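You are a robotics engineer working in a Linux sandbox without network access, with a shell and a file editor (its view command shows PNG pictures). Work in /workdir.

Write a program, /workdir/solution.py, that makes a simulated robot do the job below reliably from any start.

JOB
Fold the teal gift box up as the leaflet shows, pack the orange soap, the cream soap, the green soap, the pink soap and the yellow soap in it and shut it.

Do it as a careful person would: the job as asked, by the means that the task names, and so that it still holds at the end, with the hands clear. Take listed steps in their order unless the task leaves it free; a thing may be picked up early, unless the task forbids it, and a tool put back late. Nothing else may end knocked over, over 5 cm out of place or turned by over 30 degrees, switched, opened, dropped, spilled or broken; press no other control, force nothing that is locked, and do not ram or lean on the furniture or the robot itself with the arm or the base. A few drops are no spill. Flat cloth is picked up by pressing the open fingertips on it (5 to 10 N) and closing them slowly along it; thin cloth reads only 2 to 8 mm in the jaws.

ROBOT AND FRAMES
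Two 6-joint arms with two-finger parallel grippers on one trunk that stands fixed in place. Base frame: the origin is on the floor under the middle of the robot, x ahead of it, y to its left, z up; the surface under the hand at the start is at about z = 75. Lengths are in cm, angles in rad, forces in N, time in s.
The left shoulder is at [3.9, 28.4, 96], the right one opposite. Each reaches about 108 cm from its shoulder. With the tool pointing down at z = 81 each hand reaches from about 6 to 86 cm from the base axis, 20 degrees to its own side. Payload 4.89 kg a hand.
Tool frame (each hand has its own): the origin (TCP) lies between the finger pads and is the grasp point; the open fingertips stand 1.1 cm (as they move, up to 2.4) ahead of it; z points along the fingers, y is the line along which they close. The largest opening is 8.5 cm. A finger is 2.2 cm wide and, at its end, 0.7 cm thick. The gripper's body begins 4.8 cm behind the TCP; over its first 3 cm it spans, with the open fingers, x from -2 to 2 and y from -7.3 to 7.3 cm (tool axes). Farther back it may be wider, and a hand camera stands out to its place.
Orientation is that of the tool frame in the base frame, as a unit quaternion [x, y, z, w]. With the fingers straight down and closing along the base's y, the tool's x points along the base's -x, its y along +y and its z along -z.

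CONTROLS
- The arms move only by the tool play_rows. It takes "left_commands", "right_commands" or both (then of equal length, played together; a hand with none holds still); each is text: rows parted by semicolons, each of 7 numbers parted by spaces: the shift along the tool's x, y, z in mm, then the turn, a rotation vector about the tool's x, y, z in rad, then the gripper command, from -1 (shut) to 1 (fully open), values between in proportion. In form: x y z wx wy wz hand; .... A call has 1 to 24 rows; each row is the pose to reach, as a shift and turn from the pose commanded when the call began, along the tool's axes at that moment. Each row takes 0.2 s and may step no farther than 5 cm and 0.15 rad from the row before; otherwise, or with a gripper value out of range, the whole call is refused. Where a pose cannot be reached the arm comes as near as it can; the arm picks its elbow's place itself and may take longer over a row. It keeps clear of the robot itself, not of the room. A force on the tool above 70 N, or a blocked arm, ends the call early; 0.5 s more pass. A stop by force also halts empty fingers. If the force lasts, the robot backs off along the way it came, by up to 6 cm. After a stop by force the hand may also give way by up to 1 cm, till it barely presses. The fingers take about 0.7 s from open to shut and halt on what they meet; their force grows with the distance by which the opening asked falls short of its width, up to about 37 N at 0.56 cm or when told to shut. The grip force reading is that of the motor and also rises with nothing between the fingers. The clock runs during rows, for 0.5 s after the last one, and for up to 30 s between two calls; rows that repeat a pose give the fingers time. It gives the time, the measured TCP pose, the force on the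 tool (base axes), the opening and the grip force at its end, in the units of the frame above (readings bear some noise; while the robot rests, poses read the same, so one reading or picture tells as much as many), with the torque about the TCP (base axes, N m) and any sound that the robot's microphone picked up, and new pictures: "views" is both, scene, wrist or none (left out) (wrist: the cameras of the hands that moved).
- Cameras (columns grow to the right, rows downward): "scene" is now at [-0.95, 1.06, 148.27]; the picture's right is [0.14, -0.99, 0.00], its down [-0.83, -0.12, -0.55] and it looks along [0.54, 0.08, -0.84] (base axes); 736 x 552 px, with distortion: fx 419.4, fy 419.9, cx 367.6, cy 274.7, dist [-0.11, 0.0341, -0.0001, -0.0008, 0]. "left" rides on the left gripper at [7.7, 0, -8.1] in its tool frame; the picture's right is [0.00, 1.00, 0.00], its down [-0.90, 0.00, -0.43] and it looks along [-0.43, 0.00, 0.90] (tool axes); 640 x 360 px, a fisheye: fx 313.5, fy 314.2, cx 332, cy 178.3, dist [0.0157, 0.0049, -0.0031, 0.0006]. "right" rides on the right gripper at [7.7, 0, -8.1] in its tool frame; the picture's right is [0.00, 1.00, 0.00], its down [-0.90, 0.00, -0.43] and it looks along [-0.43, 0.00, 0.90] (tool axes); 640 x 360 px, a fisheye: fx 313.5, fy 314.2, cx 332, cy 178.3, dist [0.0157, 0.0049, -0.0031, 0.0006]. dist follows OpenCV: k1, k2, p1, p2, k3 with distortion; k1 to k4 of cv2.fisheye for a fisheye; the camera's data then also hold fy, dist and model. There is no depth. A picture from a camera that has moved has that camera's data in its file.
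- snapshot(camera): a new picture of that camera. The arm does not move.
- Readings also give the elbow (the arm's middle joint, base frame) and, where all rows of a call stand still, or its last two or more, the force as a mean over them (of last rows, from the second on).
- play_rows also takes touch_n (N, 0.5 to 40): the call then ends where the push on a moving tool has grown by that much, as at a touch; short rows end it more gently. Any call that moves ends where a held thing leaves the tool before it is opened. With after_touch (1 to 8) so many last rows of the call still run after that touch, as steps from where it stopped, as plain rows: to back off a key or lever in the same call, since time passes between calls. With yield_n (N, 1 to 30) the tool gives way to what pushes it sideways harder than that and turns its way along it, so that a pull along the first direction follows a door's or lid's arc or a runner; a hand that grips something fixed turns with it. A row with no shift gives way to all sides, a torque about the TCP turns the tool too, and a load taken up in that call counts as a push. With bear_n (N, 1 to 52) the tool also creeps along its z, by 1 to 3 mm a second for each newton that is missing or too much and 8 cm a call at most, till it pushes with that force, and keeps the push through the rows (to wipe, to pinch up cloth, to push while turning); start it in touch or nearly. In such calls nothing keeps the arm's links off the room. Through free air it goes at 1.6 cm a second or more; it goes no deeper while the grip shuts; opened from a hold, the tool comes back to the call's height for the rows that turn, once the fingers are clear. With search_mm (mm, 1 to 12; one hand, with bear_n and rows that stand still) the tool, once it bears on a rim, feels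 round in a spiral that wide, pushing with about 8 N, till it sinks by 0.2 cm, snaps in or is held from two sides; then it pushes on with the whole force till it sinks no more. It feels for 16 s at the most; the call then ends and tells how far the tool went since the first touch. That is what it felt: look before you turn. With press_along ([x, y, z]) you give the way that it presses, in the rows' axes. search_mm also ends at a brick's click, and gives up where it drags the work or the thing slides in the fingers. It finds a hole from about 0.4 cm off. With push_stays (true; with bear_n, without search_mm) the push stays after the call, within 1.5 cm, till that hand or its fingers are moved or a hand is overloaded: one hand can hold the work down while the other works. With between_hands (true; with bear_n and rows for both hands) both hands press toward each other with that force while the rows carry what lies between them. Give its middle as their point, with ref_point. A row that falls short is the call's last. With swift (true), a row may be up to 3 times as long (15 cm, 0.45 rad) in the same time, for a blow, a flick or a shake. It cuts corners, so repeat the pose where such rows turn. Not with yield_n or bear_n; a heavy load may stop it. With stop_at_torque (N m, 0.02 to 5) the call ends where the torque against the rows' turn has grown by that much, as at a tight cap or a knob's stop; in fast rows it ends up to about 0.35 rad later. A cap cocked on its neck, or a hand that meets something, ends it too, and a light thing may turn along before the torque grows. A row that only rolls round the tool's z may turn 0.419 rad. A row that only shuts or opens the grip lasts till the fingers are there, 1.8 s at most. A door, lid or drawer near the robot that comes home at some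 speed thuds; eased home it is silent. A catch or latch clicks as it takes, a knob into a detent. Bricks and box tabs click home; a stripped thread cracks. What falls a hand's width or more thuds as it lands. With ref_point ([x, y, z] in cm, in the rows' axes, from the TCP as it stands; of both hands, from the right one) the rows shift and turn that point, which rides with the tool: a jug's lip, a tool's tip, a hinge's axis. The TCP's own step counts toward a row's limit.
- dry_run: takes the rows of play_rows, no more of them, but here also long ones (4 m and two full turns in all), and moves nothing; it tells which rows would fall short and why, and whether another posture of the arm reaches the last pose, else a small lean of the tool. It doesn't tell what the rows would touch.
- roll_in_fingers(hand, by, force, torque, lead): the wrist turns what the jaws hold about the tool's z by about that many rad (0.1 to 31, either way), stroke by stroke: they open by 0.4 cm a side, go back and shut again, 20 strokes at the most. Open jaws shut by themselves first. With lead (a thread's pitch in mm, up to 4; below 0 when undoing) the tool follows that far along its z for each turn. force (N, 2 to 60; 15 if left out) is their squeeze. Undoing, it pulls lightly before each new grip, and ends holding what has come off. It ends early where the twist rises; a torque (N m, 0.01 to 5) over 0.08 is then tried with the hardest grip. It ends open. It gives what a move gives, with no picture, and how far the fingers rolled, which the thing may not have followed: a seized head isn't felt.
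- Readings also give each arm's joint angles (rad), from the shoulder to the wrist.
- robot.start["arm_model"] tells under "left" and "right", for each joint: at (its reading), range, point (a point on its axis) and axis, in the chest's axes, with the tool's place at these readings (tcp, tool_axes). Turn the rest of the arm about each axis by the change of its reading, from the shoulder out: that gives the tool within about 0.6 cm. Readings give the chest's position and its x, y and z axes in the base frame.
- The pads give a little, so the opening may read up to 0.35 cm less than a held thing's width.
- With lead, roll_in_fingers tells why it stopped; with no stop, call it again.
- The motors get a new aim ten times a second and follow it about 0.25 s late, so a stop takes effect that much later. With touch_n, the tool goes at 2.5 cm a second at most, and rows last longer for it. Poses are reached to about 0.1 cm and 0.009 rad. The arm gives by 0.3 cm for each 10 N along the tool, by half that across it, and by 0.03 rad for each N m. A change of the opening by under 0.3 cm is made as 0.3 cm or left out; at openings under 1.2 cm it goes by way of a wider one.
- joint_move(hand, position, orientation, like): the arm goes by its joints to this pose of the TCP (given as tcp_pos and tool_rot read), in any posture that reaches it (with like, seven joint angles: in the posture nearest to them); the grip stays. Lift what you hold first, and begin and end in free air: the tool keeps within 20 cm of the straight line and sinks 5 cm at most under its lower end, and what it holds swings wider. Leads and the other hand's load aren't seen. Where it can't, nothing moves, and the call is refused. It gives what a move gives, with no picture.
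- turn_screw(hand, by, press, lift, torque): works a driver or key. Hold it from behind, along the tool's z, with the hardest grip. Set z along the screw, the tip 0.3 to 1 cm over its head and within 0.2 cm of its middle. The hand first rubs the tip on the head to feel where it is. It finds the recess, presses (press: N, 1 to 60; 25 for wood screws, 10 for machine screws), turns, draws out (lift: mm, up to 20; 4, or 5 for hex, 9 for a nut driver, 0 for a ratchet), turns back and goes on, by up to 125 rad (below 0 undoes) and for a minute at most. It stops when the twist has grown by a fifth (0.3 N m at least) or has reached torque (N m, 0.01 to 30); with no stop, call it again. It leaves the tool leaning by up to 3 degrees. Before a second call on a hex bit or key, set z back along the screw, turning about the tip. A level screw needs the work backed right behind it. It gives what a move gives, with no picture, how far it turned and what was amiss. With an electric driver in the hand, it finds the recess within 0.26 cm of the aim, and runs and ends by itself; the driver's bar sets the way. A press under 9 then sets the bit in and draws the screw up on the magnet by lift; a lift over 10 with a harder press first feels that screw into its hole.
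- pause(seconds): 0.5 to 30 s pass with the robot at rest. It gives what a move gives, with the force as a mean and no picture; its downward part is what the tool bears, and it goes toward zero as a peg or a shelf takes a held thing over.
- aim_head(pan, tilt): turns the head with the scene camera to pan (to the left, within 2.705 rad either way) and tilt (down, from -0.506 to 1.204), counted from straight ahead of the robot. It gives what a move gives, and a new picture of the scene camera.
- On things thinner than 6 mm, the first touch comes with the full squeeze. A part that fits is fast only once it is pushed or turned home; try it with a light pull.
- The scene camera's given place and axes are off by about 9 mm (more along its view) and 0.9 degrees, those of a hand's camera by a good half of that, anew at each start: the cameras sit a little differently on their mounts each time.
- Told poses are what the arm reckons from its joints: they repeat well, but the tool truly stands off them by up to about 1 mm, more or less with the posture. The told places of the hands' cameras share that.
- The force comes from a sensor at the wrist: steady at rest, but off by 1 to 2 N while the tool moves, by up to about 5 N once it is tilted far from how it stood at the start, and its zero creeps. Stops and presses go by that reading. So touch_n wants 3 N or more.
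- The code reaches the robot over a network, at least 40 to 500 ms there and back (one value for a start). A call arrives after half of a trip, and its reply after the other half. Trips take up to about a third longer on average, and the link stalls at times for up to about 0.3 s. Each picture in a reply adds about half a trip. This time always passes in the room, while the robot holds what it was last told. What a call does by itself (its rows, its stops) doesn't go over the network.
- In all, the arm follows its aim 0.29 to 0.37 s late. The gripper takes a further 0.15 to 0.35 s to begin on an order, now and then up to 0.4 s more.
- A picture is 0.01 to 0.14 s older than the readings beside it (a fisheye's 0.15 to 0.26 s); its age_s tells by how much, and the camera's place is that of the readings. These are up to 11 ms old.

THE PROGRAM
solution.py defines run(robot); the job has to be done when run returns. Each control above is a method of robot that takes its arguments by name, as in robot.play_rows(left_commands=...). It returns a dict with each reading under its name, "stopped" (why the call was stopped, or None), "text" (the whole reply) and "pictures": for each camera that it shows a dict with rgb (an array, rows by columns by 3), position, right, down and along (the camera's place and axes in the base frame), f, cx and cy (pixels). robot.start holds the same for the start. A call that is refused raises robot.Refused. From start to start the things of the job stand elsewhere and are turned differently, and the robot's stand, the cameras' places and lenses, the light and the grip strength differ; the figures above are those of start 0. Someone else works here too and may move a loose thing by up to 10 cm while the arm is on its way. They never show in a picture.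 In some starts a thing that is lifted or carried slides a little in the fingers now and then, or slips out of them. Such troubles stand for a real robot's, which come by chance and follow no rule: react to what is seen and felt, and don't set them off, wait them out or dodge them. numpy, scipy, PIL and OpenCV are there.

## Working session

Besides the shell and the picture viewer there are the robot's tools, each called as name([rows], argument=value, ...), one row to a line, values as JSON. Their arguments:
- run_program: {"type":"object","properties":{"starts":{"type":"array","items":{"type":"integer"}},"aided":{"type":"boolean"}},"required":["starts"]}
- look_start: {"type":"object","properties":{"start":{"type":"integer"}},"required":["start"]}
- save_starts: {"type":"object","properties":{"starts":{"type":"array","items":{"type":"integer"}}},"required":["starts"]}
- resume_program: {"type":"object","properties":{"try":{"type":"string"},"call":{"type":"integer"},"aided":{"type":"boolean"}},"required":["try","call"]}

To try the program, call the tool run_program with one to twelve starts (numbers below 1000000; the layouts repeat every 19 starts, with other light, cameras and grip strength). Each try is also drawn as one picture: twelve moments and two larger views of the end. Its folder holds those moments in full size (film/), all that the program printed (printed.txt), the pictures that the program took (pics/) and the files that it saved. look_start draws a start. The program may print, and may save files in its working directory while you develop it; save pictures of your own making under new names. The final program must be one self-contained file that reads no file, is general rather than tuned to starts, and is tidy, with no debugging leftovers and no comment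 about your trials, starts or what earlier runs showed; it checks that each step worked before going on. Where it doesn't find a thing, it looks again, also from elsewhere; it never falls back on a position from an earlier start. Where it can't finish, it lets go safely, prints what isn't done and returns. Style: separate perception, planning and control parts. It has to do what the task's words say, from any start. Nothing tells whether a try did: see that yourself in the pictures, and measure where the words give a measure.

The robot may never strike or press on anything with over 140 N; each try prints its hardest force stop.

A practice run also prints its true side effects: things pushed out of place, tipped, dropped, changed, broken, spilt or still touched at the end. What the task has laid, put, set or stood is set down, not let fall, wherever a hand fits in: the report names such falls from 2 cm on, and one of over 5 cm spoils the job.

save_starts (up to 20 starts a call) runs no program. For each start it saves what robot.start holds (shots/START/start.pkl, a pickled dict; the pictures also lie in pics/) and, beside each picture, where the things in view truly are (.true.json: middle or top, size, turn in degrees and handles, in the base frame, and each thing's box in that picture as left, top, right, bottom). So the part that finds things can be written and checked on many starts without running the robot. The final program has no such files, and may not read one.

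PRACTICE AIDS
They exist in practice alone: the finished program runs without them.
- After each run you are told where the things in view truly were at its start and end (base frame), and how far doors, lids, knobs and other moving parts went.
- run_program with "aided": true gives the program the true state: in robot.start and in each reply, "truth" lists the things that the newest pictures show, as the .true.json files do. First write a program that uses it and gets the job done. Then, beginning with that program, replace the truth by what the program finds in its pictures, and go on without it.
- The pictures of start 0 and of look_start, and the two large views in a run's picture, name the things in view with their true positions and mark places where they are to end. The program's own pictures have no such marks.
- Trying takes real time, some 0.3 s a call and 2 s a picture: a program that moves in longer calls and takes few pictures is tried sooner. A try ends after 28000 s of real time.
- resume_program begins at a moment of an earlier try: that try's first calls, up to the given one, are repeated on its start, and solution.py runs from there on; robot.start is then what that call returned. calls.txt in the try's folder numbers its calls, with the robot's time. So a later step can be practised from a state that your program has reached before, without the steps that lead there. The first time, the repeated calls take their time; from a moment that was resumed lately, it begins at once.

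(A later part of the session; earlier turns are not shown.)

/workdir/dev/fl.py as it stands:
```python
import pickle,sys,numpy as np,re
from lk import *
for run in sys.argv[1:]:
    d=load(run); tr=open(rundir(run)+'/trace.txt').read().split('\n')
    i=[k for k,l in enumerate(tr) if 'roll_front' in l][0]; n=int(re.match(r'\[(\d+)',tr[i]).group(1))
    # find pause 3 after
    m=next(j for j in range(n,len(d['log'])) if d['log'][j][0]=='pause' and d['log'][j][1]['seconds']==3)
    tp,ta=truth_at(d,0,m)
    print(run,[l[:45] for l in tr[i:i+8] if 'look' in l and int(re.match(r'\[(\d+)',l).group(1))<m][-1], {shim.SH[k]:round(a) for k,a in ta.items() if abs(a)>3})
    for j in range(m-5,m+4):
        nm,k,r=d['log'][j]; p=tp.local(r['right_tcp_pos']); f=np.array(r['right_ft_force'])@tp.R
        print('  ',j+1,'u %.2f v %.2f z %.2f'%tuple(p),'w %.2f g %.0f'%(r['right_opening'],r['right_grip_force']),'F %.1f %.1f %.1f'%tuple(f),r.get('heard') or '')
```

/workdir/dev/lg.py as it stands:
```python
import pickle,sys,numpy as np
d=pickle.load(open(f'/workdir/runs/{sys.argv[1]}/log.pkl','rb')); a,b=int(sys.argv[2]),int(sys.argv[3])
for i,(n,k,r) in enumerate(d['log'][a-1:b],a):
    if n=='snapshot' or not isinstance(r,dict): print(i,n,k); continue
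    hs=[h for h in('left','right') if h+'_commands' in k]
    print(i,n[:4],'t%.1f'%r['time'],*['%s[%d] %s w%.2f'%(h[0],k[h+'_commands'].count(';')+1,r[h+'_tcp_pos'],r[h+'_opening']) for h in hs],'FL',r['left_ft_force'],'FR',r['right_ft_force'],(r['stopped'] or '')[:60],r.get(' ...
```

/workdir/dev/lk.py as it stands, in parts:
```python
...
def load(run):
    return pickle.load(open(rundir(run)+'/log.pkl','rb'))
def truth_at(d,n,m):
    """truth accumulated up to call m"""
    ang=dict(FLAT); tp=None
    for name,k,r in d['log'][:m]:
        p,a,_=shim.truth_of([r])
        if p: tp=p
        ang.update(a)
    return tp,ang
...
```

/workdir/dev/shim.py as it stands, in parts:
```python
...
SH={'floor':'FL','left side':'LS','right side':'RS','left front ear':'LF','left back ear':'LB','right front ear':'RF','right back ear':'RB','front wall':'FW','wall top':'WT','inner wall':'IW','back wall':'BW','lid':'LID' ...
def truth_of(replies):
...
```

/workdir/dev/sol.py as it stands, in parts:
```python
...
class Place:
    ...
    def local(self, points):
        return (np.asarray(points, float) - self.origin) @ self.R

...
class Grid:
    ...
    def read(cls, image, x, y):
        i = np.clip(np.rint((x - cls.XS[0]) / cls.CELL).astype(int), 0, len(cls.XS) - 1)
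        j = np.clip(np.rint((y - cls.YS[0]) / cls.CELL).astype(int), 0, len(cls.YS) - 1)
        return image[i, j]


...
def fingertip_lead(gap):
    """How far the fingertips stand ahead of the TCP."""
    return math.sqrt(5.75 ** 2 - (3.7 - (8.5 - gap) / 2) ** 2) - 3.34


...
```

```bash
cd /workdir/dev; python3 - <<'E'
s=open('fl.py').read()
s=s.replace("r.get('heard') or '')","r.get('heard') or '',*['%s=%.0f'%(shim.SH[k],shim.truth_of([r])[1].get(k,-99)) for k in('front wall','wall top','inner wall','left front ear','right front ear','right side','floor')])")
open('fl.py','w').write(s)
E
python3 fl.py 055_start1 055_start5 055_start4 055_start3 055_start7  2>&1 | cut -c1-170; python3 - <<'E'
import pickle,json
d=pickle.load(open('/workdir/runs/055_start4/log.pkl','rb'))
for t in d['log'][138][2]['truth']:
    if 'teal' in t['name']: print(json.dumps(t)[:260])
E
```

```text
055_start1 [115]   look sup 0.76 err -0.06 -0.05 -0.1 {'FW': 91, 'WT': 58, 'IW': 121, 'LS': 88, 'LF': 90, 'LB': 91, 'RS': 82, 'RF': 90, 'RB': 91}
   126 u -0.09 v -6.94 z 8.18 w 4.24 g 2 F 0.8 2.1 4.0  FW=91 WT=36 IW=40 LF=94 RF=94 RS=-99 FL=0
   127 u -0.09 v -6.55 z 5.76 w 3.92 g 2 F 1.6 0.2 6.1  FW=91 WT=41 IW=80 LF=94 RF=94 RS=-99 FL=0
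   128 u -0.09 v -6.97 z 4.94 w 2.60 g 6 F 1.1 -4.6 8.6  FW=91 WT=41 IW=105 LF=92 RF=92 RS=-99 FL=0
   129 u -0.07 v -7.43 z 3.01 w 1.76 g 6 F 0.6 -0.2 -3.2  FW=90 WT=46 IW=122 LF=90 RF=90 RS=-99 FL=0
   130 u -0.07 v -7.84 z 3.23 w 0.92 g 45 F 1.4 -5.1 -0.4  FW=91 WT=58 IW=121 LF=90 RF=90 RS=-99 FL=0
   131 u -0.07 v -7.84 z 3.23 w 0.92 g 46 F 1.3 -5.2 -0.2  FW=90 WT=59 IW=120 LF=90 RF=90 RS=-99 FL=0
   132 u -0.06 v -7.72 z 11.29 w 3.00 g 0 F 0.8 -0.5 -0.3  FW=52 WT=32 IW=71 LF=86 RF=88 RS=-99 FL=0
   133 u -0.11 v -7.30 z 8.24 w 0.00 g 37 F 0.4 -0.1 1.4  FW=50 WT=34 IW=81 LF=86 RF=88 RS=-99 FL=0
   134 u -0.10 v -7.19 z 7.50 w 0.00 g 36 F 2.9 -0.5 17.2  FW=50 WT=36 IW=88 LF=89 RF=91 RS=-99 FL=0
055_start5 [123]   look sup 0.79 err 0.07 0.04 -0.1 {'FW': 91, 'WT': 58, 'IW': 121, 'LS': 88, 'LF': 90, 'LB': 90, 'RS': 81, 'RF': 90, 'RB': 90}
   134 u -0.02 v -6.88 z 8.20 w 4.20 g 1 F -0.2 1.0 4.6  FW=92 WT=40 IW=33 LF=98 RF=98 RS=-99 FL=0
   135 u 0.01 v -6.54 z 5.96 w 4.00 g 2 F 1.0 -1.1 9.0  FW=91 WT=33 IW=84 LF=93 RF=93 RS=-99 FL=0
   136 u -0.05 v -6.89 z 5.25 w 2.76 g 11 F 1.5 -5.0 14.1  FW=91 WT=35 IW=106 LF=92 RF=92 RS=-99 FL=0
   137 u -0.00 v -7.41 z 2.97 w 1.76 g 8 F -2.2 -0.3 -0.3  FW=90 WT=45 IW=123 LF=90 RF=90 RS=-99 FL=0
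   138 u 0.04 v -7.85 z 3.13 w 0.92 g 43 F 0.2 -3.9 -2.4  FW=91 WT=58 IW=121 LF=90 RF=90 RS=-99 FL=0
   139 u 0.03 v -7.85 z 3.13 w 0.92 g 43 F 0.5 -4.0 -3.0  FW=90 WT=59 IW=121 LF=90 RF=90 RS=-99 FL=0
   140 u 0.08 v -7.73 z 11.37 w 3.00 g 0 F -0.4 0.3 -0.1  FW=52 WT=32 IW=71 LF=87 RF=88 RS=-99 FL=0
   141 u 0.03 v -7.30 z 8.16 w 0.00 g 34 F 0.6 -0.3 0.7  FW=50 WT=35 IW=81 LF=87 RF=88 RS=-99 FL=0
   142 u 0.02 v -7.16 z 7.46 w 0.00 g 33 F 2.9 0.4 15.5  FW=50 WT=36 IW=88 LF=88 RF=89 RS=-99 FL=0
055_start4 [121]   look sup 0.61 err 0.07 -0.20 -0.4 {'FW': 90, 'WT': 70, 'IW': 110, 'LS': 90, 'LF': 90, 'LB': 89, 'RS': 86, 'RF': 90, 'RB': 92}
   133 u -0.02 v -7.16 z 8.33 w 4.28 g 2 F -1.1 0.5 5.2  FW=91 WT=44 IW=27 LF=95 RF=93 RS=-99 FL=0
   134 u -0.00 v -6.69 z 5.83 w 3.92 g 1 F -0.1 -0.7 5.2  FW=91 WT=74 IW=41 LF=95 RF=95 RS=-99 FL=0
   135 u -0.00 v -7.03 z 4.79 w 2.52 g 2 F -1.1 -0.6 3.3  FW=89 WT=96 IW=51 LF=90 RF=90 RS=-99 FL=0
   136 u -0.01 v -7.33 z 3.31 w 2.04 g 18 F -0.3 4.2 -0.1  FW=89 WT=84 IW=81 LF=90 RF=90 RS=-99 FL=0
   137 u 0.02 v -7.88 z 3.41 w 0.92 g 26 F -2.8 0.6 -5.2  FW=90 WT=70 IW=110 LF=90 RF=90 RS=-99 FL=0
   138 u 0.03 v -7.89 z 3.41 w 0.92 g 26 F -2.3 0.4 -6.0  FW=90 WT=70 IW=110 LF=90 RF=90 RS=-99 FL=0
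   139 u 0.02 v -7.90 z 11.35 w 3.04 g 0 F -0.5 -0.7 0.1  FW=90 WT=75 IW=104 LF=90 RF=90 RS=-99 FL=0
   140 u -0.08 v -7.42 z 8.21 w 0.00 g 28 F -0.5 -0.6 0.5  FW=90 WT=75 IW=104 LF=90 RF=90 RS=-99 FL=0
   141 u -0.05 v -7.43 z 7.47 w 0.00 g 28 F 2.0 -1.3 15.7 click, click FW=90 WT=81 IW=98 LF=90 RF=90 RS=-99 FL=0
055_start3 [130]   look sup 0.71 err 0.10 -0.15 -0.1 {'FW': 90, 'WT': 78, 'IW': 103, 'LS': 90, 'LF': 90, 'LB': 91, 'RS': 87, 'RF': 90, 'RB': 91}
   141 u -0.04 v -7.07 z 8.23 w 4.28 g 1 F -1.0 1.2 4.1  FW=91 WT=41 IW=32 LF=94 RF=92 RS=-99 FL=0
   142 u -0.07 v -6.63 z 5.82 w 3.89 g 1 F -0.4 -0.2 5.1  FW=91 WT=76 IW=38 LF=95 RF=95 RS=-99 FL=0
   143 u -0.08 v -7.00 z 4.93 w 2.63 g 5 F 0.8 -4.1 8.1  FW=90 WT=97 IW=46 LF=91 RF=91 RS=-99 FL=0
   144 u -0.08 v -7.31 z 3.31 w 2.16 g 21 F -1.8 3.8 2.5  FW=89 WT=87 IW=76 LF=90 RF=90 RS=-99 FL=0
   145 u -0.06 v -7.88 z 3.44 w 0.94 g 40 F 0.3 -2.4 -2.9  FW=90 WT=78 IW=103 LF=90 RF=90 RS=-99 FL=0
   146 u -0.06 v -7.88 z 3.45 w 0.94 g 40 F -0.6 -2.9 -1.9  FW=90 WT=78 IW=103 LF=90 RF=90 RS=-99 FL=0
   147 u -0.02 v -7.93 z 11.43 w 2.99 g 0 F 0.4 0.5 0.2  FW=90 WT=78 IW=101 LF=90 RF=90 RS=-99 FL=0
   148 u -0.08 v -7.43 z 8.27 w 0.00 g 32 F -0.6 -0.4 0.5  FW=90 WT=79 IW=100 LF=90 RF=90 RS=-99 FL=0
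   149 u -0.05 v -7.33 z 7.46 w 0.00 g 33 F 1.2 -0.7 15.8 click, click FW=90 WT=83 IW=96 LF=90 RF=90 RS=-99 FL=0
055_start7 [128]   look sup 0.72 err -0.03 0.05 -0.5 RS= {'FW': 90, 'WT': 71, 'IW': 109, 'LS': 90, 'LF': 90, 'LB': 90, 'RS': 86, 'RF': 90, 'RB': 91}
   139 u 0.01 v -6.96 z 8.24 w 4.29 g 2 F 0.6 1.3 4.9  FW=90 WT=38 IW=38 LF=90 RF=91 RS=-99 FL=0
   140 u 0.05 v -6.52 z 5.71 w 3.89 g 1 F 0.7 0.3 4.2  FW=90 WT=76 IW=41 LF=94 RF=94 RS=-99 FL=0
   141 u 0.04 v -6.91 z 4.78 w 2.61 g 5 F 0.8 -4.1 4.8  FW=90 WT=96 IW=50 LF=91 RF=90 RS=-99 FL=0
   142 u 0.04 v -7.29 z 3.36 w 2.01 g 21 F 0.9 -1.3 7.1  FW=89 WT=84 IW=82 LF=90 RF=90 RS=-99 FL=0
   143 u 0.05 v -7.76 z 3.44 w 0.92 g 30 F 0.6 -2.5 0.2  FW=90 WT=71 IW=109 LF=90 RF=90 RS=-99 FL=0
   144 u 0.05 v -7.76 z 3.44 w 0.92 g 30 F 1.0 -2.8 0.3  FW=90 WT=71 IW=109 LF=90 RF=90 RS=-99 FL=0
   145 u 0.08 v -7.75 z 11.33 w 3.00 g 0 F 0.1 -0.4 -0.3  FW=90 WT=75 IW=104 LF=90 RF=90 RS=-99 FL=0
   146 u 0.07 v -7.34 z 8.21 w 0.00 g 33 F -0.1 -0.7 0.4  FW=90 WT=75 IW=104 LF=90 RF=90 RS=-99 FL=0
   147 u 0.04 v -7.16 z 7.50 w 0.00 g 33 F 2.3 -1.7 18.6 click, click FW=90 WT=83 IW=96 LF=90 RF=91 RS=-99 FL=0
{"name": "teal gift box", "centre": [52.3, 7.5, 75.1], "size": [21.3, 16.3, 0.3], "yaw": -90.0, "tilt": 0, "foot_top_z": [75.0, 75.3]}
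{"name": "teal gift box inside", "top": [52.5, 7.5, 75.3], "size": [18.6, 12.6], "yaw": -90.0}
{"name": "teal gift box left back ear", "centre": [60.2, 15.4, 77.6], "handles": [[60.2, 13.4, 76.6]], "moves": "turns", "axis": [0.0, 0.0, -1.0], "pivot": [60.2, 18.1, 77.6], "now": 89.2, "shut_open": [90.0, 0.0]}
{"name": "teal gift box wall top", "centre": [44.5, 7.5, 80.0], "moves": "turns", "axis": [0.0, 1.0, 0.0], "pivot": [44.1, 7.5, 80.0], "now": 75.0, "shut_open": [90.0, 0.0]}
{"name": "teal gift box left side", "centre": [52.3, 18.1, 77.6], "moves": "turns", "axis": [1.0, 0.0, 0.0], "pivot": [52.3, 18.1, 75.1], "now": 89.7, "shut_open": [90.0, 0.0]}
{"name": "teal gift box back wall", "centre": [62.9, 7.5, 75.1], "moves": "turns", "axis": [0.0, -1.0, 0.0], "pivot": [60.5, 7.5, 75.1], "now": 0.0, "shut_open": [90.0, 0.0]}
{"name": "teal gift box inner wall", "centre": [44.9, 7.5, 77.8], "handles": [[44.9, 7.5, 76.2]], "moves": "turns", "axis": [0.0, 1.0, 0.0], "pivot": [44.8, 7.5, 80.1], "now": 103.8, "shut_open": [90.0, 0.0]}
{"name": "teal gift box front wall", "centre": [44.2, 7.5, 77.6], "moves": "turns", "axis": [0.0, 1.0, 0.0], "pivot": [44.2, 7.5, 75.2], "now": 89.6, "shut_open": [90.0, 0.0]}
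{"name": "teal gift box right front ear", "centre": [44.5, -0.3, 77.6], "handles": [[44.5, 2.0, 77.1]], "moves": "turns", "axis": [0.0, 0.0, -1.0], "pivot": [44.5, -3.2, 77.6], "now": 89.6, "shut_open": [90.0, 0.0]}
{"name": "teal gift box left front ear", "centre": [44.5, 15.2, 77.6], "handles": [[44.5, 12.9, 76.6]], "moves": "turns", "axis": [0.0, 0.0, 1.0], "pivot": [44.5, 18.1, 77.6], "now": 89.6, "shut_open": [90.0, 0.0]}
{"name": "teal gift box right back ear", "centre": [60.1, -0.5, 77.6], "handles": [[60.0, 1.6, 77.1]], "moves": "turns", "axis": [0.0, 0.0, 1.0], "pivot": [60.1, -3.2, 77.6], "now": 92.0, "shut_open": [90.0, 0.0]}
```

```bash
cd /workdir/dev; cat > st.py <<'E'
"""st.py run a b panels...: tool in the true box frame, with true angles"""
from lk import *
run,a,b=sys.argv[1],int(sys.argv[2]),int(sys.argv[3]); INV={v:k for k,v in shim.SH.items()}
d=load(run)
for j in range(a-1,min(b,len(d['log']))):
    nm,k,r=d['log'][j]
    if not isinstance(r,dict): print(j+1,nm,r); continue
    if nm=='snapshot': print(j+1,'snap',k['camera']); continue
    tp,ta=truth_at(d,0,j+1); txt=''
    for h in('left','right'):
        if h+'_commands' in k:
            R=Rotation.from_quat(r[h+'_tool_rot']).as_matrix(); w=r[h+'_opening']
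            p=tp.local(np.array(r[h+'_tcp_pos'])+R[:,2]*fingertip_lead(min(w,8.5))); txt+=' %s[%d] tip %.2f %.2f %.2f w%.2f'%(h[0],k[h+'_commands'].count(';')+1,*p,w)
    print(j+1,txt or nm,'FL %.0f %.0f %.0f FR %.0f %.0f %.0f'%(*(np.array(r['left_ft_force'])@tp.R),*(np.array(r['right_ft_force'])@tp.R)),'box %.1f %.1f %.0f'%(tp.x,tp.y,tp.yaw),*['%s=%.0f'%(n,ta[INV[n]]) for n in sys.argv[4:]],(r['stopped'] or '')[:40],r.get('heard') or '')
E
python3 st.py 055_start4 157 170 BW LID FLAP FL; python3 st.py 055_start4 184 196 BW LID FLAP FL; echo; grep -n -A12 "raise_back" ../runs/055_start10/trace.txt | cut -c1-120 | head -40;  grep -n -A12 "raise_back" ../runs/055_start18/trace.txt | cut -c1-170 | head -30
```

```text
157  l[2] tip -3.17 -0.07 0.67 w0.00 FL -0 -3 28 FR -0 -1 0 box 39.3 9.0 -95 BW=0 LID=0 FLAP=0 FL=0  
158 snap right
159  r[7] tip 3.14 30.59 9.37 w4.48 FL -1 -0 27 FR -0 -1 -0 box 39.3 9.0 -95 BW=0 LID=0 FLAP=0 FL=0  
160  r[4] tip 3.16 30.59 0.82 w4.48 FL -2 -0 28 FR -0 -1 -0 box 39.3 9.0 -95 BW=0 LID=-0 FLAP=0 FL=0  
161  r[4] tip 3.10 30.80 0.24 w4.52 FL -1 0 27 FR -0 -1 4 box 39.3 9.0 -95 BW=0 LID=-0 FLAP=0 FL=0  
162  r[8] tip 3.29 29.78 0.25 w4.68 FL -1 -2 28 FR 1 12 0 box 39.2 9.0 -95 BW=0 LID=0 FLAP=0 FL=0  
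163  r[2] tip 3.31 29.70 0.25 w4.68 FL -1 -4 29 FR 2 14 -0 box 39.2 9.0 -95 BW=0 LID=0 FLAP=1 FL=0  
164  r[15] tip 2.56 31.17 2.17 w4.48 FL -2 -7 30 FR -0 -1 -0 box 38.9 9.0 -96 BW=0 LID=-0 FLAP=1 FL=0  
165  r[7] tip 2.62 30.45 1.03 w3.20 FL -2 -7 30 FR -1 0 2 box 38.9 9.0 -96 BW=0 LID=0 FLAP=-0 FL=0  
166  r[24] tip 2.72 21.85 16.92 w3.20 FL -2 -7 30 FR -0 -1 -1 box 38.9 9.0 -96 BW=0 LID=0 FLAP=-0 FL=0  
167  r[23] tip 2.83 5.48 22.52 w3.20 FL -2 -6 29 FR -1 -1 -1 box 39.0 9.0 -96 BW=0 LID=0 FLAP=-0 FL=0  
168  r[16] tip 2.59 31.30 14.63 w3.20 FL -2 -6 29 FR -0 -1 -1 box 39.0 9.0 -96 BW=0 LID=0 FLAP=-0 FL=0  
169  r[7] tip 8.67 20.29 23.80 w4.48 FL -2 -6 29 FR -0 -0 0 box 39.0 9.0 -96 BW=0 LID=0 FLAP=-0 FL=0  
170 snap right
184  l[2] tip -3.13 -0.08 0.66 w0.00 FL 0 -3 37 FR 0 -1 0 box 39.0 9.2 -96 BW=0 LID=0 FLAP=-0 FL=0  
185 snap right
186  r[7] tip 2.94 30.80 9.25 w4.48 FL 1 -3 37 FR -0 -1 0 box 39.0 9.2 -96 BW=0 LID=0 FLAP=-0 FL=0  
187  r[4] tip 2.94 30.78 0.71 w4.48 FL 0 -3 37 FR -0 -0 -0 box 39.0 9.2 -96 BW=0 LID=-0 FLAP=-0 FL=0  
188  r[3] tip 2.95 30.82 0.23 w4.48 FL 0 -3 37 FR -0 -0 2 box 39.0 9.2 -96 BW=0 LID=-0 FLAP=-0 FL=0  
189  r[8] tip 2.99 29.75 0.23 w4.68 FL 1 -4 38 FR -0 14 -0 box 39.0 9.2 -96 BW=0 LID=-0 FLAP=0 FL=0  
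190  r[15] tip 2.95 30.84 2.05 w4.48 FL -0 -5 38 FR -0 -1 -0 box 38.9 9.2 -96 BW=0 LID=-0 FLAP=11 FL=0  
191  r[7] tip 2.97 30.29 1.10 w3.28 FL 0 -5 37 FR 0 5 -0 box 38.9 9.2 -96 BW=0 LID=-0 FLAP=14 FL=0  
192  r[24] tip 2.91 21.56 16.97 w3.20 FL -0 -5 37 FR 0 1 -1 box 38.9 9.2 -96 BW=35 LID=14 FLAP=16 FL=0  
193  r[23] tip 2.89 5.30 22.64 w3.20 FL 0 -4 37 FR -1 1 -0 box 38.9 9.2 -96 BW=83 LID=11 FLAP=15 FL=0  
194  r[16] tip 2.92 31.08 14.64 w3.20 FL 0 -5 38 FR -0 -0 -0 box 38.9 9.2 -96 BW=31 LID=11 FLAP=13 FL=0  
195  r[7] tip 8.89 20.11 23.87 w4.48 FL 1 -4 38 FR -0 -0 0 box 38.9 9.2 -96 BW=31 LID=11 FLAP=13 FL=0  
196 snap right

35:[166] raise_back t=467
36-[166]   slide 1 (51 15 -75) (36 16 -95)
37-[169]   look sup 0.77 err -0.20 -0.02 -0.6 RS=89(88) WT=81(90) IW=98(90) LF=90(85)
38-[175]   look sup 0.56 err -0.20 -0.03 -0.1 WT=81(90) IW=98(90) LF=90(85)
39-[182]   look sup 0.64 err -0.22 0.06 -0.1 IW=98(90) LF=90(85) WT=81(90)
40-[194]   look sup 0.59 err -0.16 -0.05 -0.2 IW=98(90) LF=90(85) WT=81(90)
41-[198] !! Trying again: the back wall does not stay up
42-[202]   look sup 0.59 err -0.07 -0.02 0.2 LF=90(85) WT=81(90) IW=98(90)
43:[202] raise_back t=562
44-[209]   look sup 0.65 err -0.25 -0.04 -0.4 IW=98(90) LF=90(85) WT=81(90)
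45-[223]   look sup 0.59 err -0.18 -0.03 -0.4 IW=98(90) LF=90(85) WT=81(90)
46-[227] !! Trying again: the back wall does not stay up
47-[231]   look sup 0.64 err -0.10 -0.02 0.0 LF=90(85) WT=81(90) IW=98(90)
48:[231] raise_back t=634
49-[238]   look sup 0.63 err -0.12 0.00 -0.5 IW=98(90) LF=90(85) WT=81(90)
50-[252]   look sup 0.60 err -0.16 0.04 -0.6 IW=98(90) LF=90(85) WT=81(90)
51-[256] !! Trying again: the back wall does not stay up
52-[260]   look sup 0.65 err -0.01 -0.07 -0.1 LF=90(85) WT=81(90) IW=98(90)
53:[260] raise_back t=705
54-[267]   look sup 0.61 err -0.17 0.04 -0.7 IW=98(90) LF=90(85) WT=81(90)
55-[281]   look sup 0.63 err -0.18 -0.00 -0.6 IW=98(90) LF=90(85) WT=81(90)
56-[285] !! Stopped, as the back wall does not stay up. Not done: raise the back wall, fold the wings, fold the flap, st
32:[159] raise_back t=464
33-[159]   slide 1 (47 13 -70) (33 15 -90)
34-[162]   look sup 0.67 err 0.15 -0.16 -0.3 RS=90(91) RF=90(85) WT=86(90) LF=90(85)
35-[168]   look sup 0.65 err 0.09 -0.03 -0.1 RF=90(85) WT=86(90) LF=90(85)
36-[174]   look sup 0.70 err 0.15 -0.07 -0.2 LF=90(85) WT=86(90)
37-[185]   look sup 0.72 err 0.15 -0.01 0.0 LF=90(85) WT=86(90)
38-[189] !! Trying again: the back wall does not stay up
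39-[193]   look sup 0.70 err 0.17 0.03 0.1 LF=90(85) WT=86(90)
40:[193] raise_back t=560
41-[197]   STOP a pose is out of reach row 6 (row 6: the arm would meet the robot's body; short by 0.4 cm and 0.0 rad)
42-[198]   STOP a pose is out of reach row 5 (row 5: the arm would meet the robot's body; short by 0.5 cm and 0.0 rad)
43-[201] !! Trying again: a pose is out of reach
44-[205]   look sup 0.72 err 0.20 -0.05 0.0 LF=90(85) WT=86(90)
45:[205] raise_back t=593
46-[209]   STOP a pose is out of reach row 5 (row 5: the arm would meet the robot's body; short by 0.4 cm and 0.0 rad)
47-[213] !! Trying again: a pose is out of reach
48-[217]   look sup 0.71 err 0.16 -0.08 -0.1 LF=90(85) WT=86(90)
49:[217] raise_back t=624
50-[221]   STOP a pose is out of reach row 4 (row 4: the arm would meet the robot's body; short by 0.6 cm and 0.0 rad)
51-[225] !! Stopped, as a pose is out of reach. Not done: raise the back wall, fold the wings, fold the flap, stand the lid up, pack the soaps, shut the lid
```

```bash
cd /workdir/dev; python3 st.py 055_start10 181 192 BW LID FLAP; python3 st.py 055_start10 210 221 BW LID FLAP;  python3 st.py 055_start10 268 279 BW LID FLAP; python3 st.py 055_start18 172 183 BW LID FLAP; python3 st.py 055_start18 194 198
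```

```text
181  l[2] tip -3.21 -0.08 0.66 w0.00 FL 6 -3 27 FR 1 0 -1 box 36.1 16.4 -95 BW=0 LID=0 FLAP=0  
182 snap right
183  r[7] tip 2.79 30.88 9.34 w4.50 FL 2 -2 26 FR 0 -0 -0 box 36.1 16.4 -95 BW=0 LID=0 FLAP=0  
184  r[4] tip 2.78 30.91 0.79 w4.50 FL 2 -2 27 FR 1 1 0 box 36.1 16.4 -95 BW=0 LID=-0 FLAP=0  
185  r[3] tip 2.78 30.92 0.32 w4.50 FL 2 -1 26 FR 1 -0 2 box 36.1 16.4 -95 BW=0 LID=-0 FLAP=0  
186  r[8] tip 2.99 29.82 0.27 w4.65 FL 1 -3 27 FR 2 12 0 box 36.1 16.5 -95 BW=0 LID=-0 FLAP=0  
187  r[2] tip 3.06 29.82 0.29 w4.68 FL 2 -5 28 FR 3 15 -0 box 36.0 16.5 -95 BW=0 LID=-0 FLAP=0  
188  r[15] tip 2.89 31.03 2.26 w4.50 FL 1 -7 29 FR 1 0 -0 box 35.9 16.5 -95 BW=0 LID=-0 FLAP=7  
189  r[7] tip 2.35 30.60 1.32 w3.29 FL 1 -7 29 FR -2 9 -1 box 35.9 16.5 -96 BW=0 LID=0 FLAP=8  
190  r[24] tip 2.49 21.85 17.19 w3.19 FL 1 -6 28 FR 1 3 -0 box 35.9 16.5 -96 BW=13 LID=36 FLAP=37  
191  r[23] tip 2.83 5.47 22.81 w3.19 FL 1 -6 27 FR 0 1 -0 box 36.0 16.5 -96 BW=-0 LID=36 FLAP=37  
192  r[16] tip 2.36 31.24 14.80 w3.19 FL 1 -5 27 FR 1 0 -0 box 36.0 16.5 -96 BW=-0 LID=36 FLAP=24  
210  r[7] tip 2.93 30.79 9.41 w4.50 FL -1 -4 28 FR 1 0 0 box 36.0 16.6 -96 BW=0 LID=10 FLAP=24  
211  r[4] tip 2.93 30.78 0.84 w4.50 FL -1 -4 27 FR 1 1 2 box 36.0 16.6 -96 BW=-0 LID=2 FLAP=24  
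212  r[3] tip 2.93 30.82 0.29 w4.53 FL -1 -3 27 FR 1 1 4 box 36.0 16.6 -96 BW=-0 LID=0 FLAP=24  
213  r[8] tip 2.90 29.40 0.31 w4.56 FL -1 -4 27 FR 1 6 4 box 36.0 16.6 -96 BW=-0 LID=1 FLAP=24  
214  r[2] tip 2.90 29.17 0.45 w4.65 FL -1 -4 28 FR -0 12 5 box 36.0 16.6 -96 BW=0 LID=-0 FLAP=31  
215  r[2] tip 2.92 28.97 0.48 w4.65 FL -1 -4 27 FR 1 11 5 box 36.0 16.6 -96 BW=0 LID=-0 FLAP=36  
216  r[2] tip 2.94 28.58 0.38 w4.59 FL -1 -4 27 FR 1 9 3 box 36.0 16.6 -96 BW=0 LID=-0 FLAP=44  
217  r[15] tip 2.83 30.78 2.20 w4.50 FL -0 -4 28 FR 1 1 0 box 36.0 16.6 -96 BW=0 LID=5 FLAP=25  
218  r[7] tip 2.91 29.99 1.12 w3.19 FL -0 -4 28 FR 1 1 -1 box 36.0 16.6 -96 BW=0 LID=4 FLAP=24  
219  r[24] tip 2.82 21.46 17.09 w3.19 FL -0 -3 27 FR 0 3 -2 box 36.0 16.6 -96 BW=15 LID=37 FLAP=27  
220  r[23] tip 2.79 5.12 22.78 w3.19 FL 0 -2 26 FR 1 2 -1 box 36.1 16.6 -96 BW=1 LID=37 FLAP=27  
221  r[16] tip 2.90 30.90 14.82 w3.19 FL 0 -2 26 FR 1 1 -1 box 36.1 16.6 -96 BW=1 LID=37 FLAP=25  
268  r[7] tip 3.16 30.89 9.37 w4.50 FL 3 -3 28 FR 1 -0 1 box 36.0 17.0 -96 BW=2 LID=11 FLAP=25  
269  r[4] tip 3.16 30.91 0.83 w4.50 FL 2 -2 28 FR 1 -0 1 box 36.0 17.0 -96 BW=0 LID=2 FLAP=25  
270  r[3] tip 3.18 30.94 0.31 w4.50 FL 2 -2 27 FR 0 -0 2 box 36.0 17.0 -96 BW=0 LID=0 FLAP=25  
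271  r[8] tip 3.13 29.51 0.28 w4.53 FL 2 -2 27 FR 1 2 4 box 36.0 17.0 -96 BW=0 LID=1 FLAP=25  
272  r[2] tip 3.12 29.19 0.38 w4.59 FL 2 -2 28 FR -0 9 4 box 36.0 17.0 -96 BW=0 LID=-0 FLAP=31  
273  r[2] tip 3.10 29.02 0.43 w4.65 FL 2 -3 28 FR 1 11 5 box 36.0 17.0 -96 BW=0 LID=-0 FLAP=35  
274  r[2] tip 3.12 28.65 0.35 w4.59 FL 2 -2 28 FR 1 8 3 box 36.0 17.0 -96 BW=0 LID=-0 FLAP=43  
275  r[15] tip 3.19 30.90 2.13 w4.50 FL 2 -2 27 FR 1 0 -0 box 36.0 17.0 -96 BW=1 LID=5 FLAP=26  
276  r[7] tip 3.12 30.07 1.14 w3.19 FL 2 -2 27 FR 1 1 -0 box 36.0 17.0 -96 BW=1 LID=4 FLAP=24  
277  r[24] tip 3.03 21.60 17.17 w3.19 FL 2 -2 28 FR 1 1 -1 box 36.0 17.0 -96 BW=16 LID=36 FLAP=26  
278  r[23] tip 2.88 5.22 22.78 w3.19 FL 2 -2 28 FR 1 1 -0 box 36.1 17.0 -96 BW=2 LID=36 FLAP=26  
279  r[16] tip 3.19 30.96 14.81 w3.19 FL 2 -2 28 FR 1 0 -1 box 36.1 17.0 -96 BW=2 LID=36 FLAP=25  
172  l[6] tip -2.98 -0.00 0.65 w0.00 FL -0 -4 41 FR 0 1 -0 box 33.1 15.0 -90 BW=0 LID=0 FLAP=0  
173  l[2] tip -2.98 -0.00 0.66 w0.00 FL -1 0 27 FR 0 1 -0 box 33.1 15.0 -90 BW=0 LID=0 FLAP=0  
174 snap right
175  r[7] tip 3.25 30.78 9.30 w4.50 FL -1 0 27 FR 1 0 0 box 33.1 15.0 -90 BW=0 LID=0 FLAP=0  
176  r[4] tip 3.24 30.77 0.73 w4.50 FL -0 0 28 FR 0 0 0 box 33.1 15.0 -90 BW=0 LID=-0 FLAP=0  
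177  r[3] tip 3.23 30.76 0.32 w4.53 FL -1 1 27 FR 1 -0 4 box 33.1 15.0 -90 BW=0 LID=-0 FLAP=0  
178  r[9] tip 3.36 29.84 0.35 w4.71 FL -1 -2 28 FR 2 14 0 box 33.0 15.0 -90 BW=0 LID=-0 FLAP=0  
179  r[15] tip 3.21 30.99 2.17 w4.50 FL -3 -5 26 FR -0 -0 -0 box 32.8 15.0 -90 BW=0 LID=-0 FLAP=1  
180  r[7] tip 2.73 30.67 1.17 w3.35 FL -3 -5 26 FR -0 10 0 box 32.8 15.0 -91 BW=0 LID=0 FLAP=1  
181  r[24] tip 2.86 21.79 17.09 w3.19 FL -2 -6 26 FR 0 1 -0 box 32.8 15.0 -91 BW=0 LID=0 FLAP=1  
182  r[23] tip 3.10 5.61 22.73 w3.19 FL -2 -6 27 FR 0 1 0 box 32.8 15.0 -91 BW=0 LID=0 FLAP=1  
183  r[16] tip 2.68 31.26 14.68 w3.19 FL -2 -5 26 FR 0 0 -0 box 32.8 15.0 -91 BW=0 LID=0 FLAP=1  
194  r[14] tip 9.14 20.06 23.99 w4.50 FL 0 0 0 FR -0 0 -0 box 32.8 15.1 -91  
195  l[12] tip -2.80 -0.01 12.43 w0.00 FL -0 1 0 FR -0 -0 -0 box 32.8 15.1 -91  
196  l[4] tip -2.84 0.02 1.64 w0.00 FL -0 1 0 FR -0 0 -0 box 32.8 15.1 -91  
197  l[6] tip -2.86 -0.10 0.65 w0.00 FL -0 -3 31 FR -0 0 -1 box 32.9 15.1 -91  
198  l[8] tip -3.06 0.02 0.83 w2.01 FL 0 1 -0 FR 0 0 -1 box 32.7 15.3 -91  
```

```bash
cd /workdir/dev; python3 - <<'E'
from lk import *
d=load('055_start18'); last={}
for j,(n,k,r) in enumerate(d['log'],1):
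    if not isinstance(r,dict): continue
    for t in r.get('truth') or []:
        if 'teal' in t['name']: continue
        c=np.array(t.get('centre') or t.get('top'))
        if t['name'] not in last or np.linalg.norm(c-last[t['name']])>0.25: print(j,t['name'],c,t.get('size') if t['name'] not in last else '',t.get('yaw')); last[t['name']]=c
E
grep -n "slide\|drag\|^\[[0-9]*\] [a-z]" ../runs/055_start18/trace.txt | cut -c1-100; cat ../runs/055_start16/trace.txt | cut -c1-200 | head -8; python3 lg.py 055_start16 1 8 | cut -c1-220
```

```text
1 orange soap [ 50.4 -22.7  76.8] [6.0, 4.2, 2.2] 44.0
1 cream soap [ 55.3 -13.1  76.8] [6.0, 4.2, 2.2] 37.0
1 green soap [ 45.1 -16.7  76.8] [6.0, 4.2, 2.2] 39.0
1 pink soap [50.  -7.1 76.8] [6.0, 4.2, 2.2] 46.0
1 yellow soap [ 39.9 -10.7  76.8] [6.0, 4.2, 2.2] 42.0
1 clothes peg [ 49.9 -47.9  86. ] [6.8, 1.0, 1.1] -92.0
1 clothes peg jaw [ 48.8 -47.9  86. ] None None
1 clothes peg jaw [ 53.3 -48.   86. ]  None
1 soap board [ 48.9 -13.4  75.4] [20.0, 25.0, 0.8] 41.0
1 clothes peg [ 54.3 -47.9  86. ]  -91.0
1 clothes peg [ 46.1 -47.9  86. ]  -89.0
1 clothes peg jaw [ 57.1 -47.8  86. ]  None
1 clothes peg jaw [ 45.  -47.9  86. ]  None
1 clothes peg [ 58.2 -47.8  86. ]  -89.0
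2 clothes peg [ 49.9 -47.9  86. ]  -92.0
2 clothes peg jaw [ 48.8 -47.9  86. ]  None
2 clothes peg jaw [ 53.3 -48.   86. ]  None
2 clothes peg [ 54.3 -47.9  86. ]  -91.0
2 clothes peg [ 46.1 -47.9  86. ]  -89.0
2 clothes peg jaw [ 57.1 -47.8  86. ]  None
2 clothes peg jaw [ 45.  -47.9  86. ]  None
2 clothes peg [ 58.2 -47.8  86. ]  -89.0
3 gift box leaflet [63.4 57.9 88.3] [42.0, 19.3, 26.5] -92.0
3 clothes peg [ 49.9 -47.9  86. ]  -92.0
3 clothes peg jaw [ 48.8 -47.9  86. ]  None
3 clothes peg jaw [ 53.3 -48.   86. ]  None
3 clothes peg [ 54.3 -47.9  86. ]  -91.0
3 clothes peg [ 46.1 -47.9  86. ]  -89.0
3 clothes peg jaw [ 57.1 -47.8  86. ]  None
3 clothes peg jaw [ 45.  -47.9  86. ]  None
3 clothes peg [ 58.2 -47.8  86. ]  -89.0
4 clothes peg jaw [ 48.8 -47.9  86. ]  None
4 clothes peg [ 49.9 -47.9  86. ]  -92.0
4 clothes peg [ 46.1 -47.9  86. ]  -89.0
4 clothes peg jaw [ 45.  -47.9  86. ]  None
4 clothes peg jaw [ 53.3 -48.   86. ]  None
4 clothes peg [ 54.3 -47.9  86. ]  -91.0
4 clothes peg jaw [ 48.2 -56.5  86. ]  None
4 clothes peg [ 49.2 -56.5  86. ]  -93.0
4 clothes peg jaw [ 57.1 -47.8  86. ]  None
5 clothes peg jaw [ 48.8 -47.9  86. ]  None
5 clothes peg [ 49.9 -47.9  86. ]  -92.0
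5 clothes peg [ 46.1 -47.9  86. ]  -89.0
5 clothes peg jaw [ 45.  -47.9  86. ]  None
5 clothes peg jaw [ 53.3 -48.   86. ]  None
5 clothes peg [ 54.3 -47.9  86. ]  -91.0
5 clothes peg jaw [ 48.2 -56.5  86. ]  None
5 clothes peg [ 49.2 -56.5  86. ]  -93.0
5 clothes peg jaw [ 57.1 -47.8  86. ]  None
6 clothes peg jaw [ 48.8 -47.9  86. ]  None
6 clothes peg [ 49.9 -47.9  86. ]  -92.0
6 clothes peg [ 46.1 -47.9  86. ]  -89.0
6 clothes peg jaw [ 45.  -47.9  86. ]  None
6 clothes peg jaw [ 53.3 -48.   86. ]  None
6 clothes peg [ 54.3 -47.9  86. ]  -91.0
6 clothes peg jaw [ 48.2 -56.5  86. ]  None
6 clothes peg [ 49.2 -56.5  86. ]  -93.0
6 clothes peg jaw [ 57.1 -47.8  86. ]  None
13 clothes peg jaw [ 48.8 -47.9  86. ]  None
13 clothes peg [ 49.9 -47.9  86. ]  -92.0
13 clothes peg [ 46.1 -47.9  86. ]  -89.0
13 clothes peg jaw [ 45.  -47.9  86. ]  None
13 clothes peg jaw [ 53.3 -48.   86. ]  None
13 clothes peg [ 54.3 -47.9  86. ]  -91.0
13 clothes peg jaw [ 48.2 -56.5  86. ]  None
13 clothes peg [ 49.2 -56.5  86. ]  -93.0
13 clothes peg jaw [ 57.1 -47.8  86. ]  None
14 clothes peg jaw [ 48.8 -47.9  86. ]  None
14 clothes peg [ 49.9 -47.9  86. ]  -92.0
14 clothes peg [ 46.1 -47.9  86. ]  -89.0
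14 clothes peg jaw [ 45.  -47.9  86. ]  None
14 clothes peg jaw [ 53.3 -48.   86. ]  None
14 clothes peg [ 54.3 -47.9  86. ]  -91.0
14 clothes peg jaw [ 48.2 -56.5  86. ]  None
14 clothes peg [ 49.2 -56.5  86. ]  -93.0
14 clothes peg jaw [ 57.1 -47.8  86. ]  None
15 clothes peg jaw [ 48.8 -47.9  86. ]  None
15 clothes peg [ 49.9 -47.9  86. ]  -92.0
15 clothes peg [ 46.1 -47.9  86. ]  -89.0
15 clothes peg jaw [ 45.  -47.9  86. ]  None
15 clothes peg jaw [ 53.3 -48.   86. ]  None
15 clothes peg [ 54.3 -47.9  86. ]  -91.0
15 clothes peg jaw [ 48.2 -56.5  86. ]  None
15 clothes peg [ 49.2 -56.5  86. ]  -93.0
15 clothes peg jaw [ 57.1 -47.8  86. ]  None
16 clothes peg jaw [ 48.8 -47.9  86. ]  None
16 clothes peg [ 49.9 -47.9  86. ]  -92.0
16 clothes peg [ 46.1 -47.9  86. ]  -89.0
16 clothes peg jaw [ 45.  -47.9  86. ]  None
16 clothes peg jaw [ 53.3 -48.   86. ]  None
16 clothes peg [ 54.3 -47.9  86. ]  -91.0
16 clothes peg jaw [ 48.2 -56.5  86. ]  None
16 clothes peg [ 49.2 -56.5  86. ]  -93.0
16 clothes peg jaw [ 57.1 -47.8  86. ]  None
17 clothes peg jaw [ 48.8 -47.9  86. ]  None
17 clothes peg [ 49.9 -47.9  86. ]  -92.0
17 clothes peg [ 46.1 -47.9  86. ]  -89.0
17 clothes peg jaw [ 45.  -47.9  86. ]  None
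17 clothes peg jaw [ 53.3 -48.   86. ]  None
17 clothes peg [ 54.3 -47.9  86. ]  -91.0
17 clothes peg jaw [ 48.2 -56.5  86. ]  None
17 clothes peg [ 49.2 -56.5  86. ]  -93.0
17 clothes peg jaw [ 57.1 -47.8  86. ]  None
26 clothes peg jaw [ 48.8 -47.9  86. ]  None
26 clothes peg [ 46.1 -47.9  86. ]  -89.0
26 clothes peg jaw [ 45.  -47.9  86. ]  None
26 clothes peg [ 49.9 -47.9  86. ]  -92.0
26 clothes peg jaw [ 53.3 -48.   86. ]  None
26 clothes peg [ 54.3 -47.9  86. ]  -91.0
26 clothes peg jaw [ 57.1 -47.8  86. ]  None
26 clothes peg [ 58.2 -47.8  86. ]  -89.0
26 clothes peg jaw [ 48.2 -56.5  86. ]  None
27 clothes peg jaw [ 48.8 -47.9  86. ]  None
27 clothes peg [ 49.9 -47.9  86. ]  -92.0
27 clothes peg [ 46.1 -47.9  86. ]  -89.0
27 clothes peg jaw [ 45.  -47.9  86. ]  None
27 clothes peg jaw [ 53.3 -48.   86. ]  None
27 clothes peg [ 54.3 -47.9  86. ]  -91.0
27 clothes peg jaw [ 48.2 -56.5  86. ]  None
27 clothes peg [ 49.2 -56.5  86. ]  -93.0
27 clothes peg jaw [ 57.1 -47.8  86. ]  None
28 clothes peg jaw [ 48.8 -47.9  86. ]  None
28 clothes peg [ 49.9 -47.9  86. ]  -92.0
28 clothes peg [ 46.1 -47.9  86. ]  -89.0
28 clothes peg jaw [ 45.  -47.9  86. ]  None
28 clothes peg jaw [ 53.3 -48.   86. ]  None
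28 clothes peg [ 54.3 -47.9  86. ]  -91.0
28 clothes peg jaw [ 48.2 -56.5  86. ]  None
28 clothes peg [ 49.2 -56.5  86. ]  -93.0
28 clothes peg jaw [ 57.1 -47.8  86. ]  None
70 orange soap [ 50.3 -26.3  76.8]  43.0
70 cream soap [ 55.4 -16.8  76.8]  36.0
70 green soap [ 45.2 -20.1  76.8]  38.0
70 pink soap [ 50.3 -10.7  76.8]  45.0
70 yellow soap [ 40.1 -14.   76.8]  41.0
2:[28] calib True z 75.01 at 38.6 21.7 -92.0 err -0.05 -0.11 -0.02
3:[28] fold_side 1 t=65
6:[46] fold_side -1 t=124
9:[64]   slide -1 (39 22 -92) (44 9 -80)
13:[79] fold_ear -1 -1 left front ear 155 3 71 t=215
15:[86] fold_ear -1 1 left back ear 157 14 86 t=234
17:[93]   slide -1 (44 9 -79) (48 15 -90)
21:[108] fold_ear 1 -1 right front ear 155 3 71 t=302
23:[115] fold_ear 1 1 right back ear 157 14 86 t=320
25:[122] roll_front t=352
26:[122]   slide -1 (48 15 -90) (48 14 -70)
32:[159] raise_back t=464
33:[159]   slide 1 (47 13 -70) (33 15 -90)
40:[193] raise_back t=560
45:[205] raise_back t=593
49:[217] raise_back t=624
[2]   STOP stopped in row 7 (right hand): the arm was blocked (hand on something outside); 
[5]   STOP stopped in row 6 (right hand): the arm was blocked (hand on something outside); 
[6] !! Trying again: stopped in row 7 (right hand): the arm was blocked (hand on something outside); the commanded pose is now the measured one
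[8]   STOP stopped in row 3 (right hand): the arm was blocked (hand on something outside); 
[11]   STOP stopped in row 6 (right hand): the arm was blocked (hand on something outside); 
[12] !! Trying again: stopped in row 3 (right hand): the arm was blocked (hand on something outside); the commanded pose is now the measured one
[14]   STOP stopped in row 3 (right hand): the arm was blocked (hand on something outside); 
[17]   STOP stopped in row 6 (right hand): the arm was blocked (hand on something outside); 
1 play t1.8 l[5] [53.99, 15.02, 113.02] w8.52 FL [0.3, 0.0, -0.2] FR [0.4, -0.1, -0.1]  
2 play t3.6 r[7] [65.04, -28.26, 108.35] w8.52 FL [0.5, -0.1, -0.2] FR [0.5, -0.2, -0.5] stopped in row 7 (right hand): the arm was blocked (hand on  
3 play t6.6 l[7] [54.0, 15.09, 117.04] w8.52 FL [-0.2, -0.2, -0.4] FR [0.5, 0.0, -0.4]  
4 play t7.9 l[3] [54.0, 15.09, 117.03] w8.52 FL [0.1, 0.0, -0.5] FR [0.2, 0.0, -0.5]  
5 play t9.6 r[8] [64.7, -28.27, 108.33] w8.52 FL [0.5, -0.2, -0.5] FR [0.3, -0.1, 0.1] stopped in row 6 (right hand): the arm was blocked (hand on  
6 play t10.9 r[3] [64.7, -28.26, 108.3] w8.52 FL [0.2, -0.1, -0.2] FR [0.3, 0.1, 0.4]  
7 play t12.2 l[3] [53.96, 15.06, 117.02] w8.52 FL [0.2, -0.2, -0.2] FR [0.3, 0.0, 0.2]  
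8 play t13.4 r[4] [64.48, -28.2, 108.22] w8.52 FL [-0.2, -0.2, -0.1] FR [0.2, -0.5, 0.3] stopped in row 3 (right hand): the arm was blocked (hand on  
```

```bash
cd /workdir/dev; grep -n -A40 "pack yellow" ../runs/055_start3/trace.txt | cut -c1-150 | head -60; python3 mont.py ../runs/055_start16/film/00_0s.png ../runs/055_start16/film/01* ../runs/055_start18/film/0[1-7]* -c 3 -s 0.6; cat mont.py
```

```text
90:[359] pack yellow t=923
91-[361]   soap yellow n2 h2.2 fit 0.04 err 0.20 0.15 -0.28 0 true [54.3, -8.6, 76.8] -56.0 tilt 0
92-[368]   soap yellow n1 h2.2 fit 0.04 err 0.28 0.06 -0.23 0 true [39.8, 13.1, 82.8] -95.0 tilt 0
93-[370]   STOP stopped in row 9 (right hand): the force on the tool changed by as much as was a
94-[374]   look sup 0.75 err 0.09 -0.04 0.1 WT=84(91) IW=95(90) FW=89(84) RB=91(84) LF=90(81) BW=39(34)
95-[375]   soap yellow n1 h4.2 fit 0.23 err -0.56 -0.32 1.21 1 true [39.9, 13.1, 76.4] -95.0 tilt 0
96-[377]   soap yellow NONE true [39.9, 13.1, 76.4] -95.0 tilt 0
97-[377] search yellow t=955
98-[379]   soap yellow n1 h6.0 fit 0.26 err -0.67 -0.28 2.25 -22 true [39.9, 13.1, 76.4] -95.0 tilt 0
99-[381]   soap yellow NONE true [39.9, 13.1, 76.4] -95.0 tilt 0
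100-[381] search yellow t=963
101-[383]   soap yellow n1 h6.0 fit 0.26 err -0.81 -0.19 2.24 -26 true [39.9, 13.1, 76.4] -95.0 tilt 0
102-[385]   soap yellow NONE true [39.9, 13.1, 76.4] -95.0 tilt 0
103-[385] search yellow t=970
104-[387]   soap yellow n1 h6.0 fit 0.25 err -0.75 -0.20 2.26 -23 true [39.9, 13.1, 76.4] -95.0 tilt 0
105-[389]   soap yellow NONE true [39.9, 13.1, 76.4] -95.0 tilt 0
106-[389] search yellow t=978
107-[391]   soap yellow n1 h6.0 fit 0.26 err -0.79 -0.09 2.25 -21 true [39.9, 13.1, 76.4] -95.0 tilt 0
108-[393]   soap yellow NONE true [39.9, 13.1, 76.4] -95.0 tilt 0
109-[393] search yellow t=986
110-[395]   soap yellow n1 h6.0 fit 0.23 err -0.74 -0.09 2.24 -24 true [39.9, 13.1, 76.4] -95.0 tilt 0
111-[397]   soap yellow NONE true [39.9, 13.1, 76.4] -95.0 tilt 0
112-[397] search yellow t=993
113-[399]   soap yellow n1 h6.0 fit 0.27 err -0.79 -0.11 2.25 -27 true [39.9, 13.1, 76.4] -95.0 tilt 0
114-[401]   soap yellow NONE true [39.9, 13.1, 76.4] -95.0 tilt 0
115-[401] search yellow t=1001
116-[403]   soap yellow n1 h6.0 fit 0.24 err -0.63 -0.12 2.24 -20 true [39.9, 13.1, 76.4] -95.0 tilt 0
117-[405]   soap yellow NONE true [39.9, 13.1, 76.4] -95.0 tilt 0
118-[405] search yellow t=1009
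119-[407]   soap yellow n1 h6.0 fit 0.23 err -0.66 -0.13 2.24 -25 true [39.9, 13.1, 76.4] -95.0 tilt 0
120-[411] !! Trying again: the yellow soap does not keep still
121-[415]   look sup 0.66 err 0.15 0.01 0.1 LF=90(84) LW=49(45) WT=84(91) RB=91(85)
122:[416] pack yellow t=1030
123-[418]   soap yellow NONE true [39.9, 13.1, 76.4] -95.0 tilt 0
124-[418] search yellow t=1033
125-[420]   soap yellow n1 h6.0 fit 0.22 err -0.63 -0.16 2.27 -21 true [39.9, 13.1, 76.4] -95.0 tilt 0
126-[422]   soap yellow NONE true [39.9, 13.1, 76.4] -95.0 tilt 0
127-[422] search yellow t=1040
128-[424]   soap yellow n1 h6.0 fit 0.27 err -0.85 -0.11 2.26 -26 true [39.9, 13.1, 76.4] -95.0 tilt 0
129-[426]   soap yellow NONE true [39.9, 13.1, 76.4] -95.0 tilt 0
130-[426] search yellow t=1048
131-[428]   soap yellow n1 h6.0 fit 0.28 err -0.81 -0.18 2.23 -26 true [39.9, 13.1, 76.4] -95.0 tilt 0
132-[430]   soap yellow NONE true [39.9, 13.1, 76.4] -95.0 tilt 0
133-[430] search yellow t=1055
134-[432]   soap yellow n1 h6.0 fit 0.27 err -0.70 -0.17 2.24 -25 true [39.9, 13.1, 76.4] -95.0 tilt 0
135-[434]   soap yellow NONE true [39.9, 13.1, 76.4] -95.0 tilt 0
136-[434] search yellow t=1062
137-[436]   soap yellow n1 h6.0 fit 0.23 err -0.76 -0.16 2.26 -24 true [39.9, 13.1, 76.4] -95.0 tilt 0
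138-[438]   soap yellow NONE true [39.9, 13.1, 76.4] -95.0 tilt 0
139-[438] search yellow t=1070
140-[440]   soap yellow n1 h6.0 fit 0.25 err -0.76 -0.11 2.24 -24 true [39.9, 13.1, 76.4] -95.0 tilt 0
141-[442]   soap yellow NONE true [39.9, 13.1, 76.4] -95.0 tilt 0
142-[442] search yellow t=1077
143-[444]   soap yellow n1 h6.0 fit 0.28 err -0.82 -0.15 2.25 -27 true [39.9, 13.1, 76.4] -95.0 tilt 0
144-[446]   soap yellow NONE true [39.9, 13.1, 76.4] -95.0 tilt 0
145-[446] search yellow t=1085
146-[448]   soap yellow NONE true [39.9, 13.1, 76.4] -95.0 tilt 0
147-[450]   soap yellow n3 h2.2 fit 0.10 err 0.47 -0.05 0.10 -0 true [39.9, 13.1, 76.4] -95.0 tilt 0
148-[454] !! Trying again: the yellow soap does not keep still
149-[458]   look sup 0.67 err 0.12 0.01 0.0 LF=90(84) LW=49(45) WT=84(91) RB=91(86)
import sys,glob
from PIL import Image, ImageDraw
def mont(files,out,cols=2,scale=1.0,crop=None):
    ims=[Image.open(f).convert('RGB') for f in files]
    if crop: ims=[im.crop(crop) if im.size[0]==736 else im for im in ims]
    ims=[im.resize((int(im.size[0]*scale),int(im.size[1]*scale)),Image.LANCZOS) for im in ims]
    w=max(i.size[0] for i in ims); h=max(i.size[1] for i in ims)
    W=Image.new('RGB',(w*cols,h*((len(ims)+cols-1)//cols)))
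    for k,(f,im) in enumerate(zip(files,ims)):
        ImageDraw.Draw(im).text((4,4),f.split('/')[-1],fill=(255,255,0)); W.paste(im,((k%cols)*w,(k//cols)*h))
    W.save(out)
if __name__=='__main__':
    import argparse
    p=argparse.ArgumentParser(); p.add_argument('files',nargs='+'); p.add_argument('-c',type=int,default=2); p.add_argument('-s',type=float,default=1); p.add_argument('-o',default='/tmp/a.png'); p.add_argument('--crop',default=None)
    a=p.parse_args(); mont(a.files,a.o,a.c,a.s,tuple(map(int,a.crop.split(','))) if a.crop else None)
```

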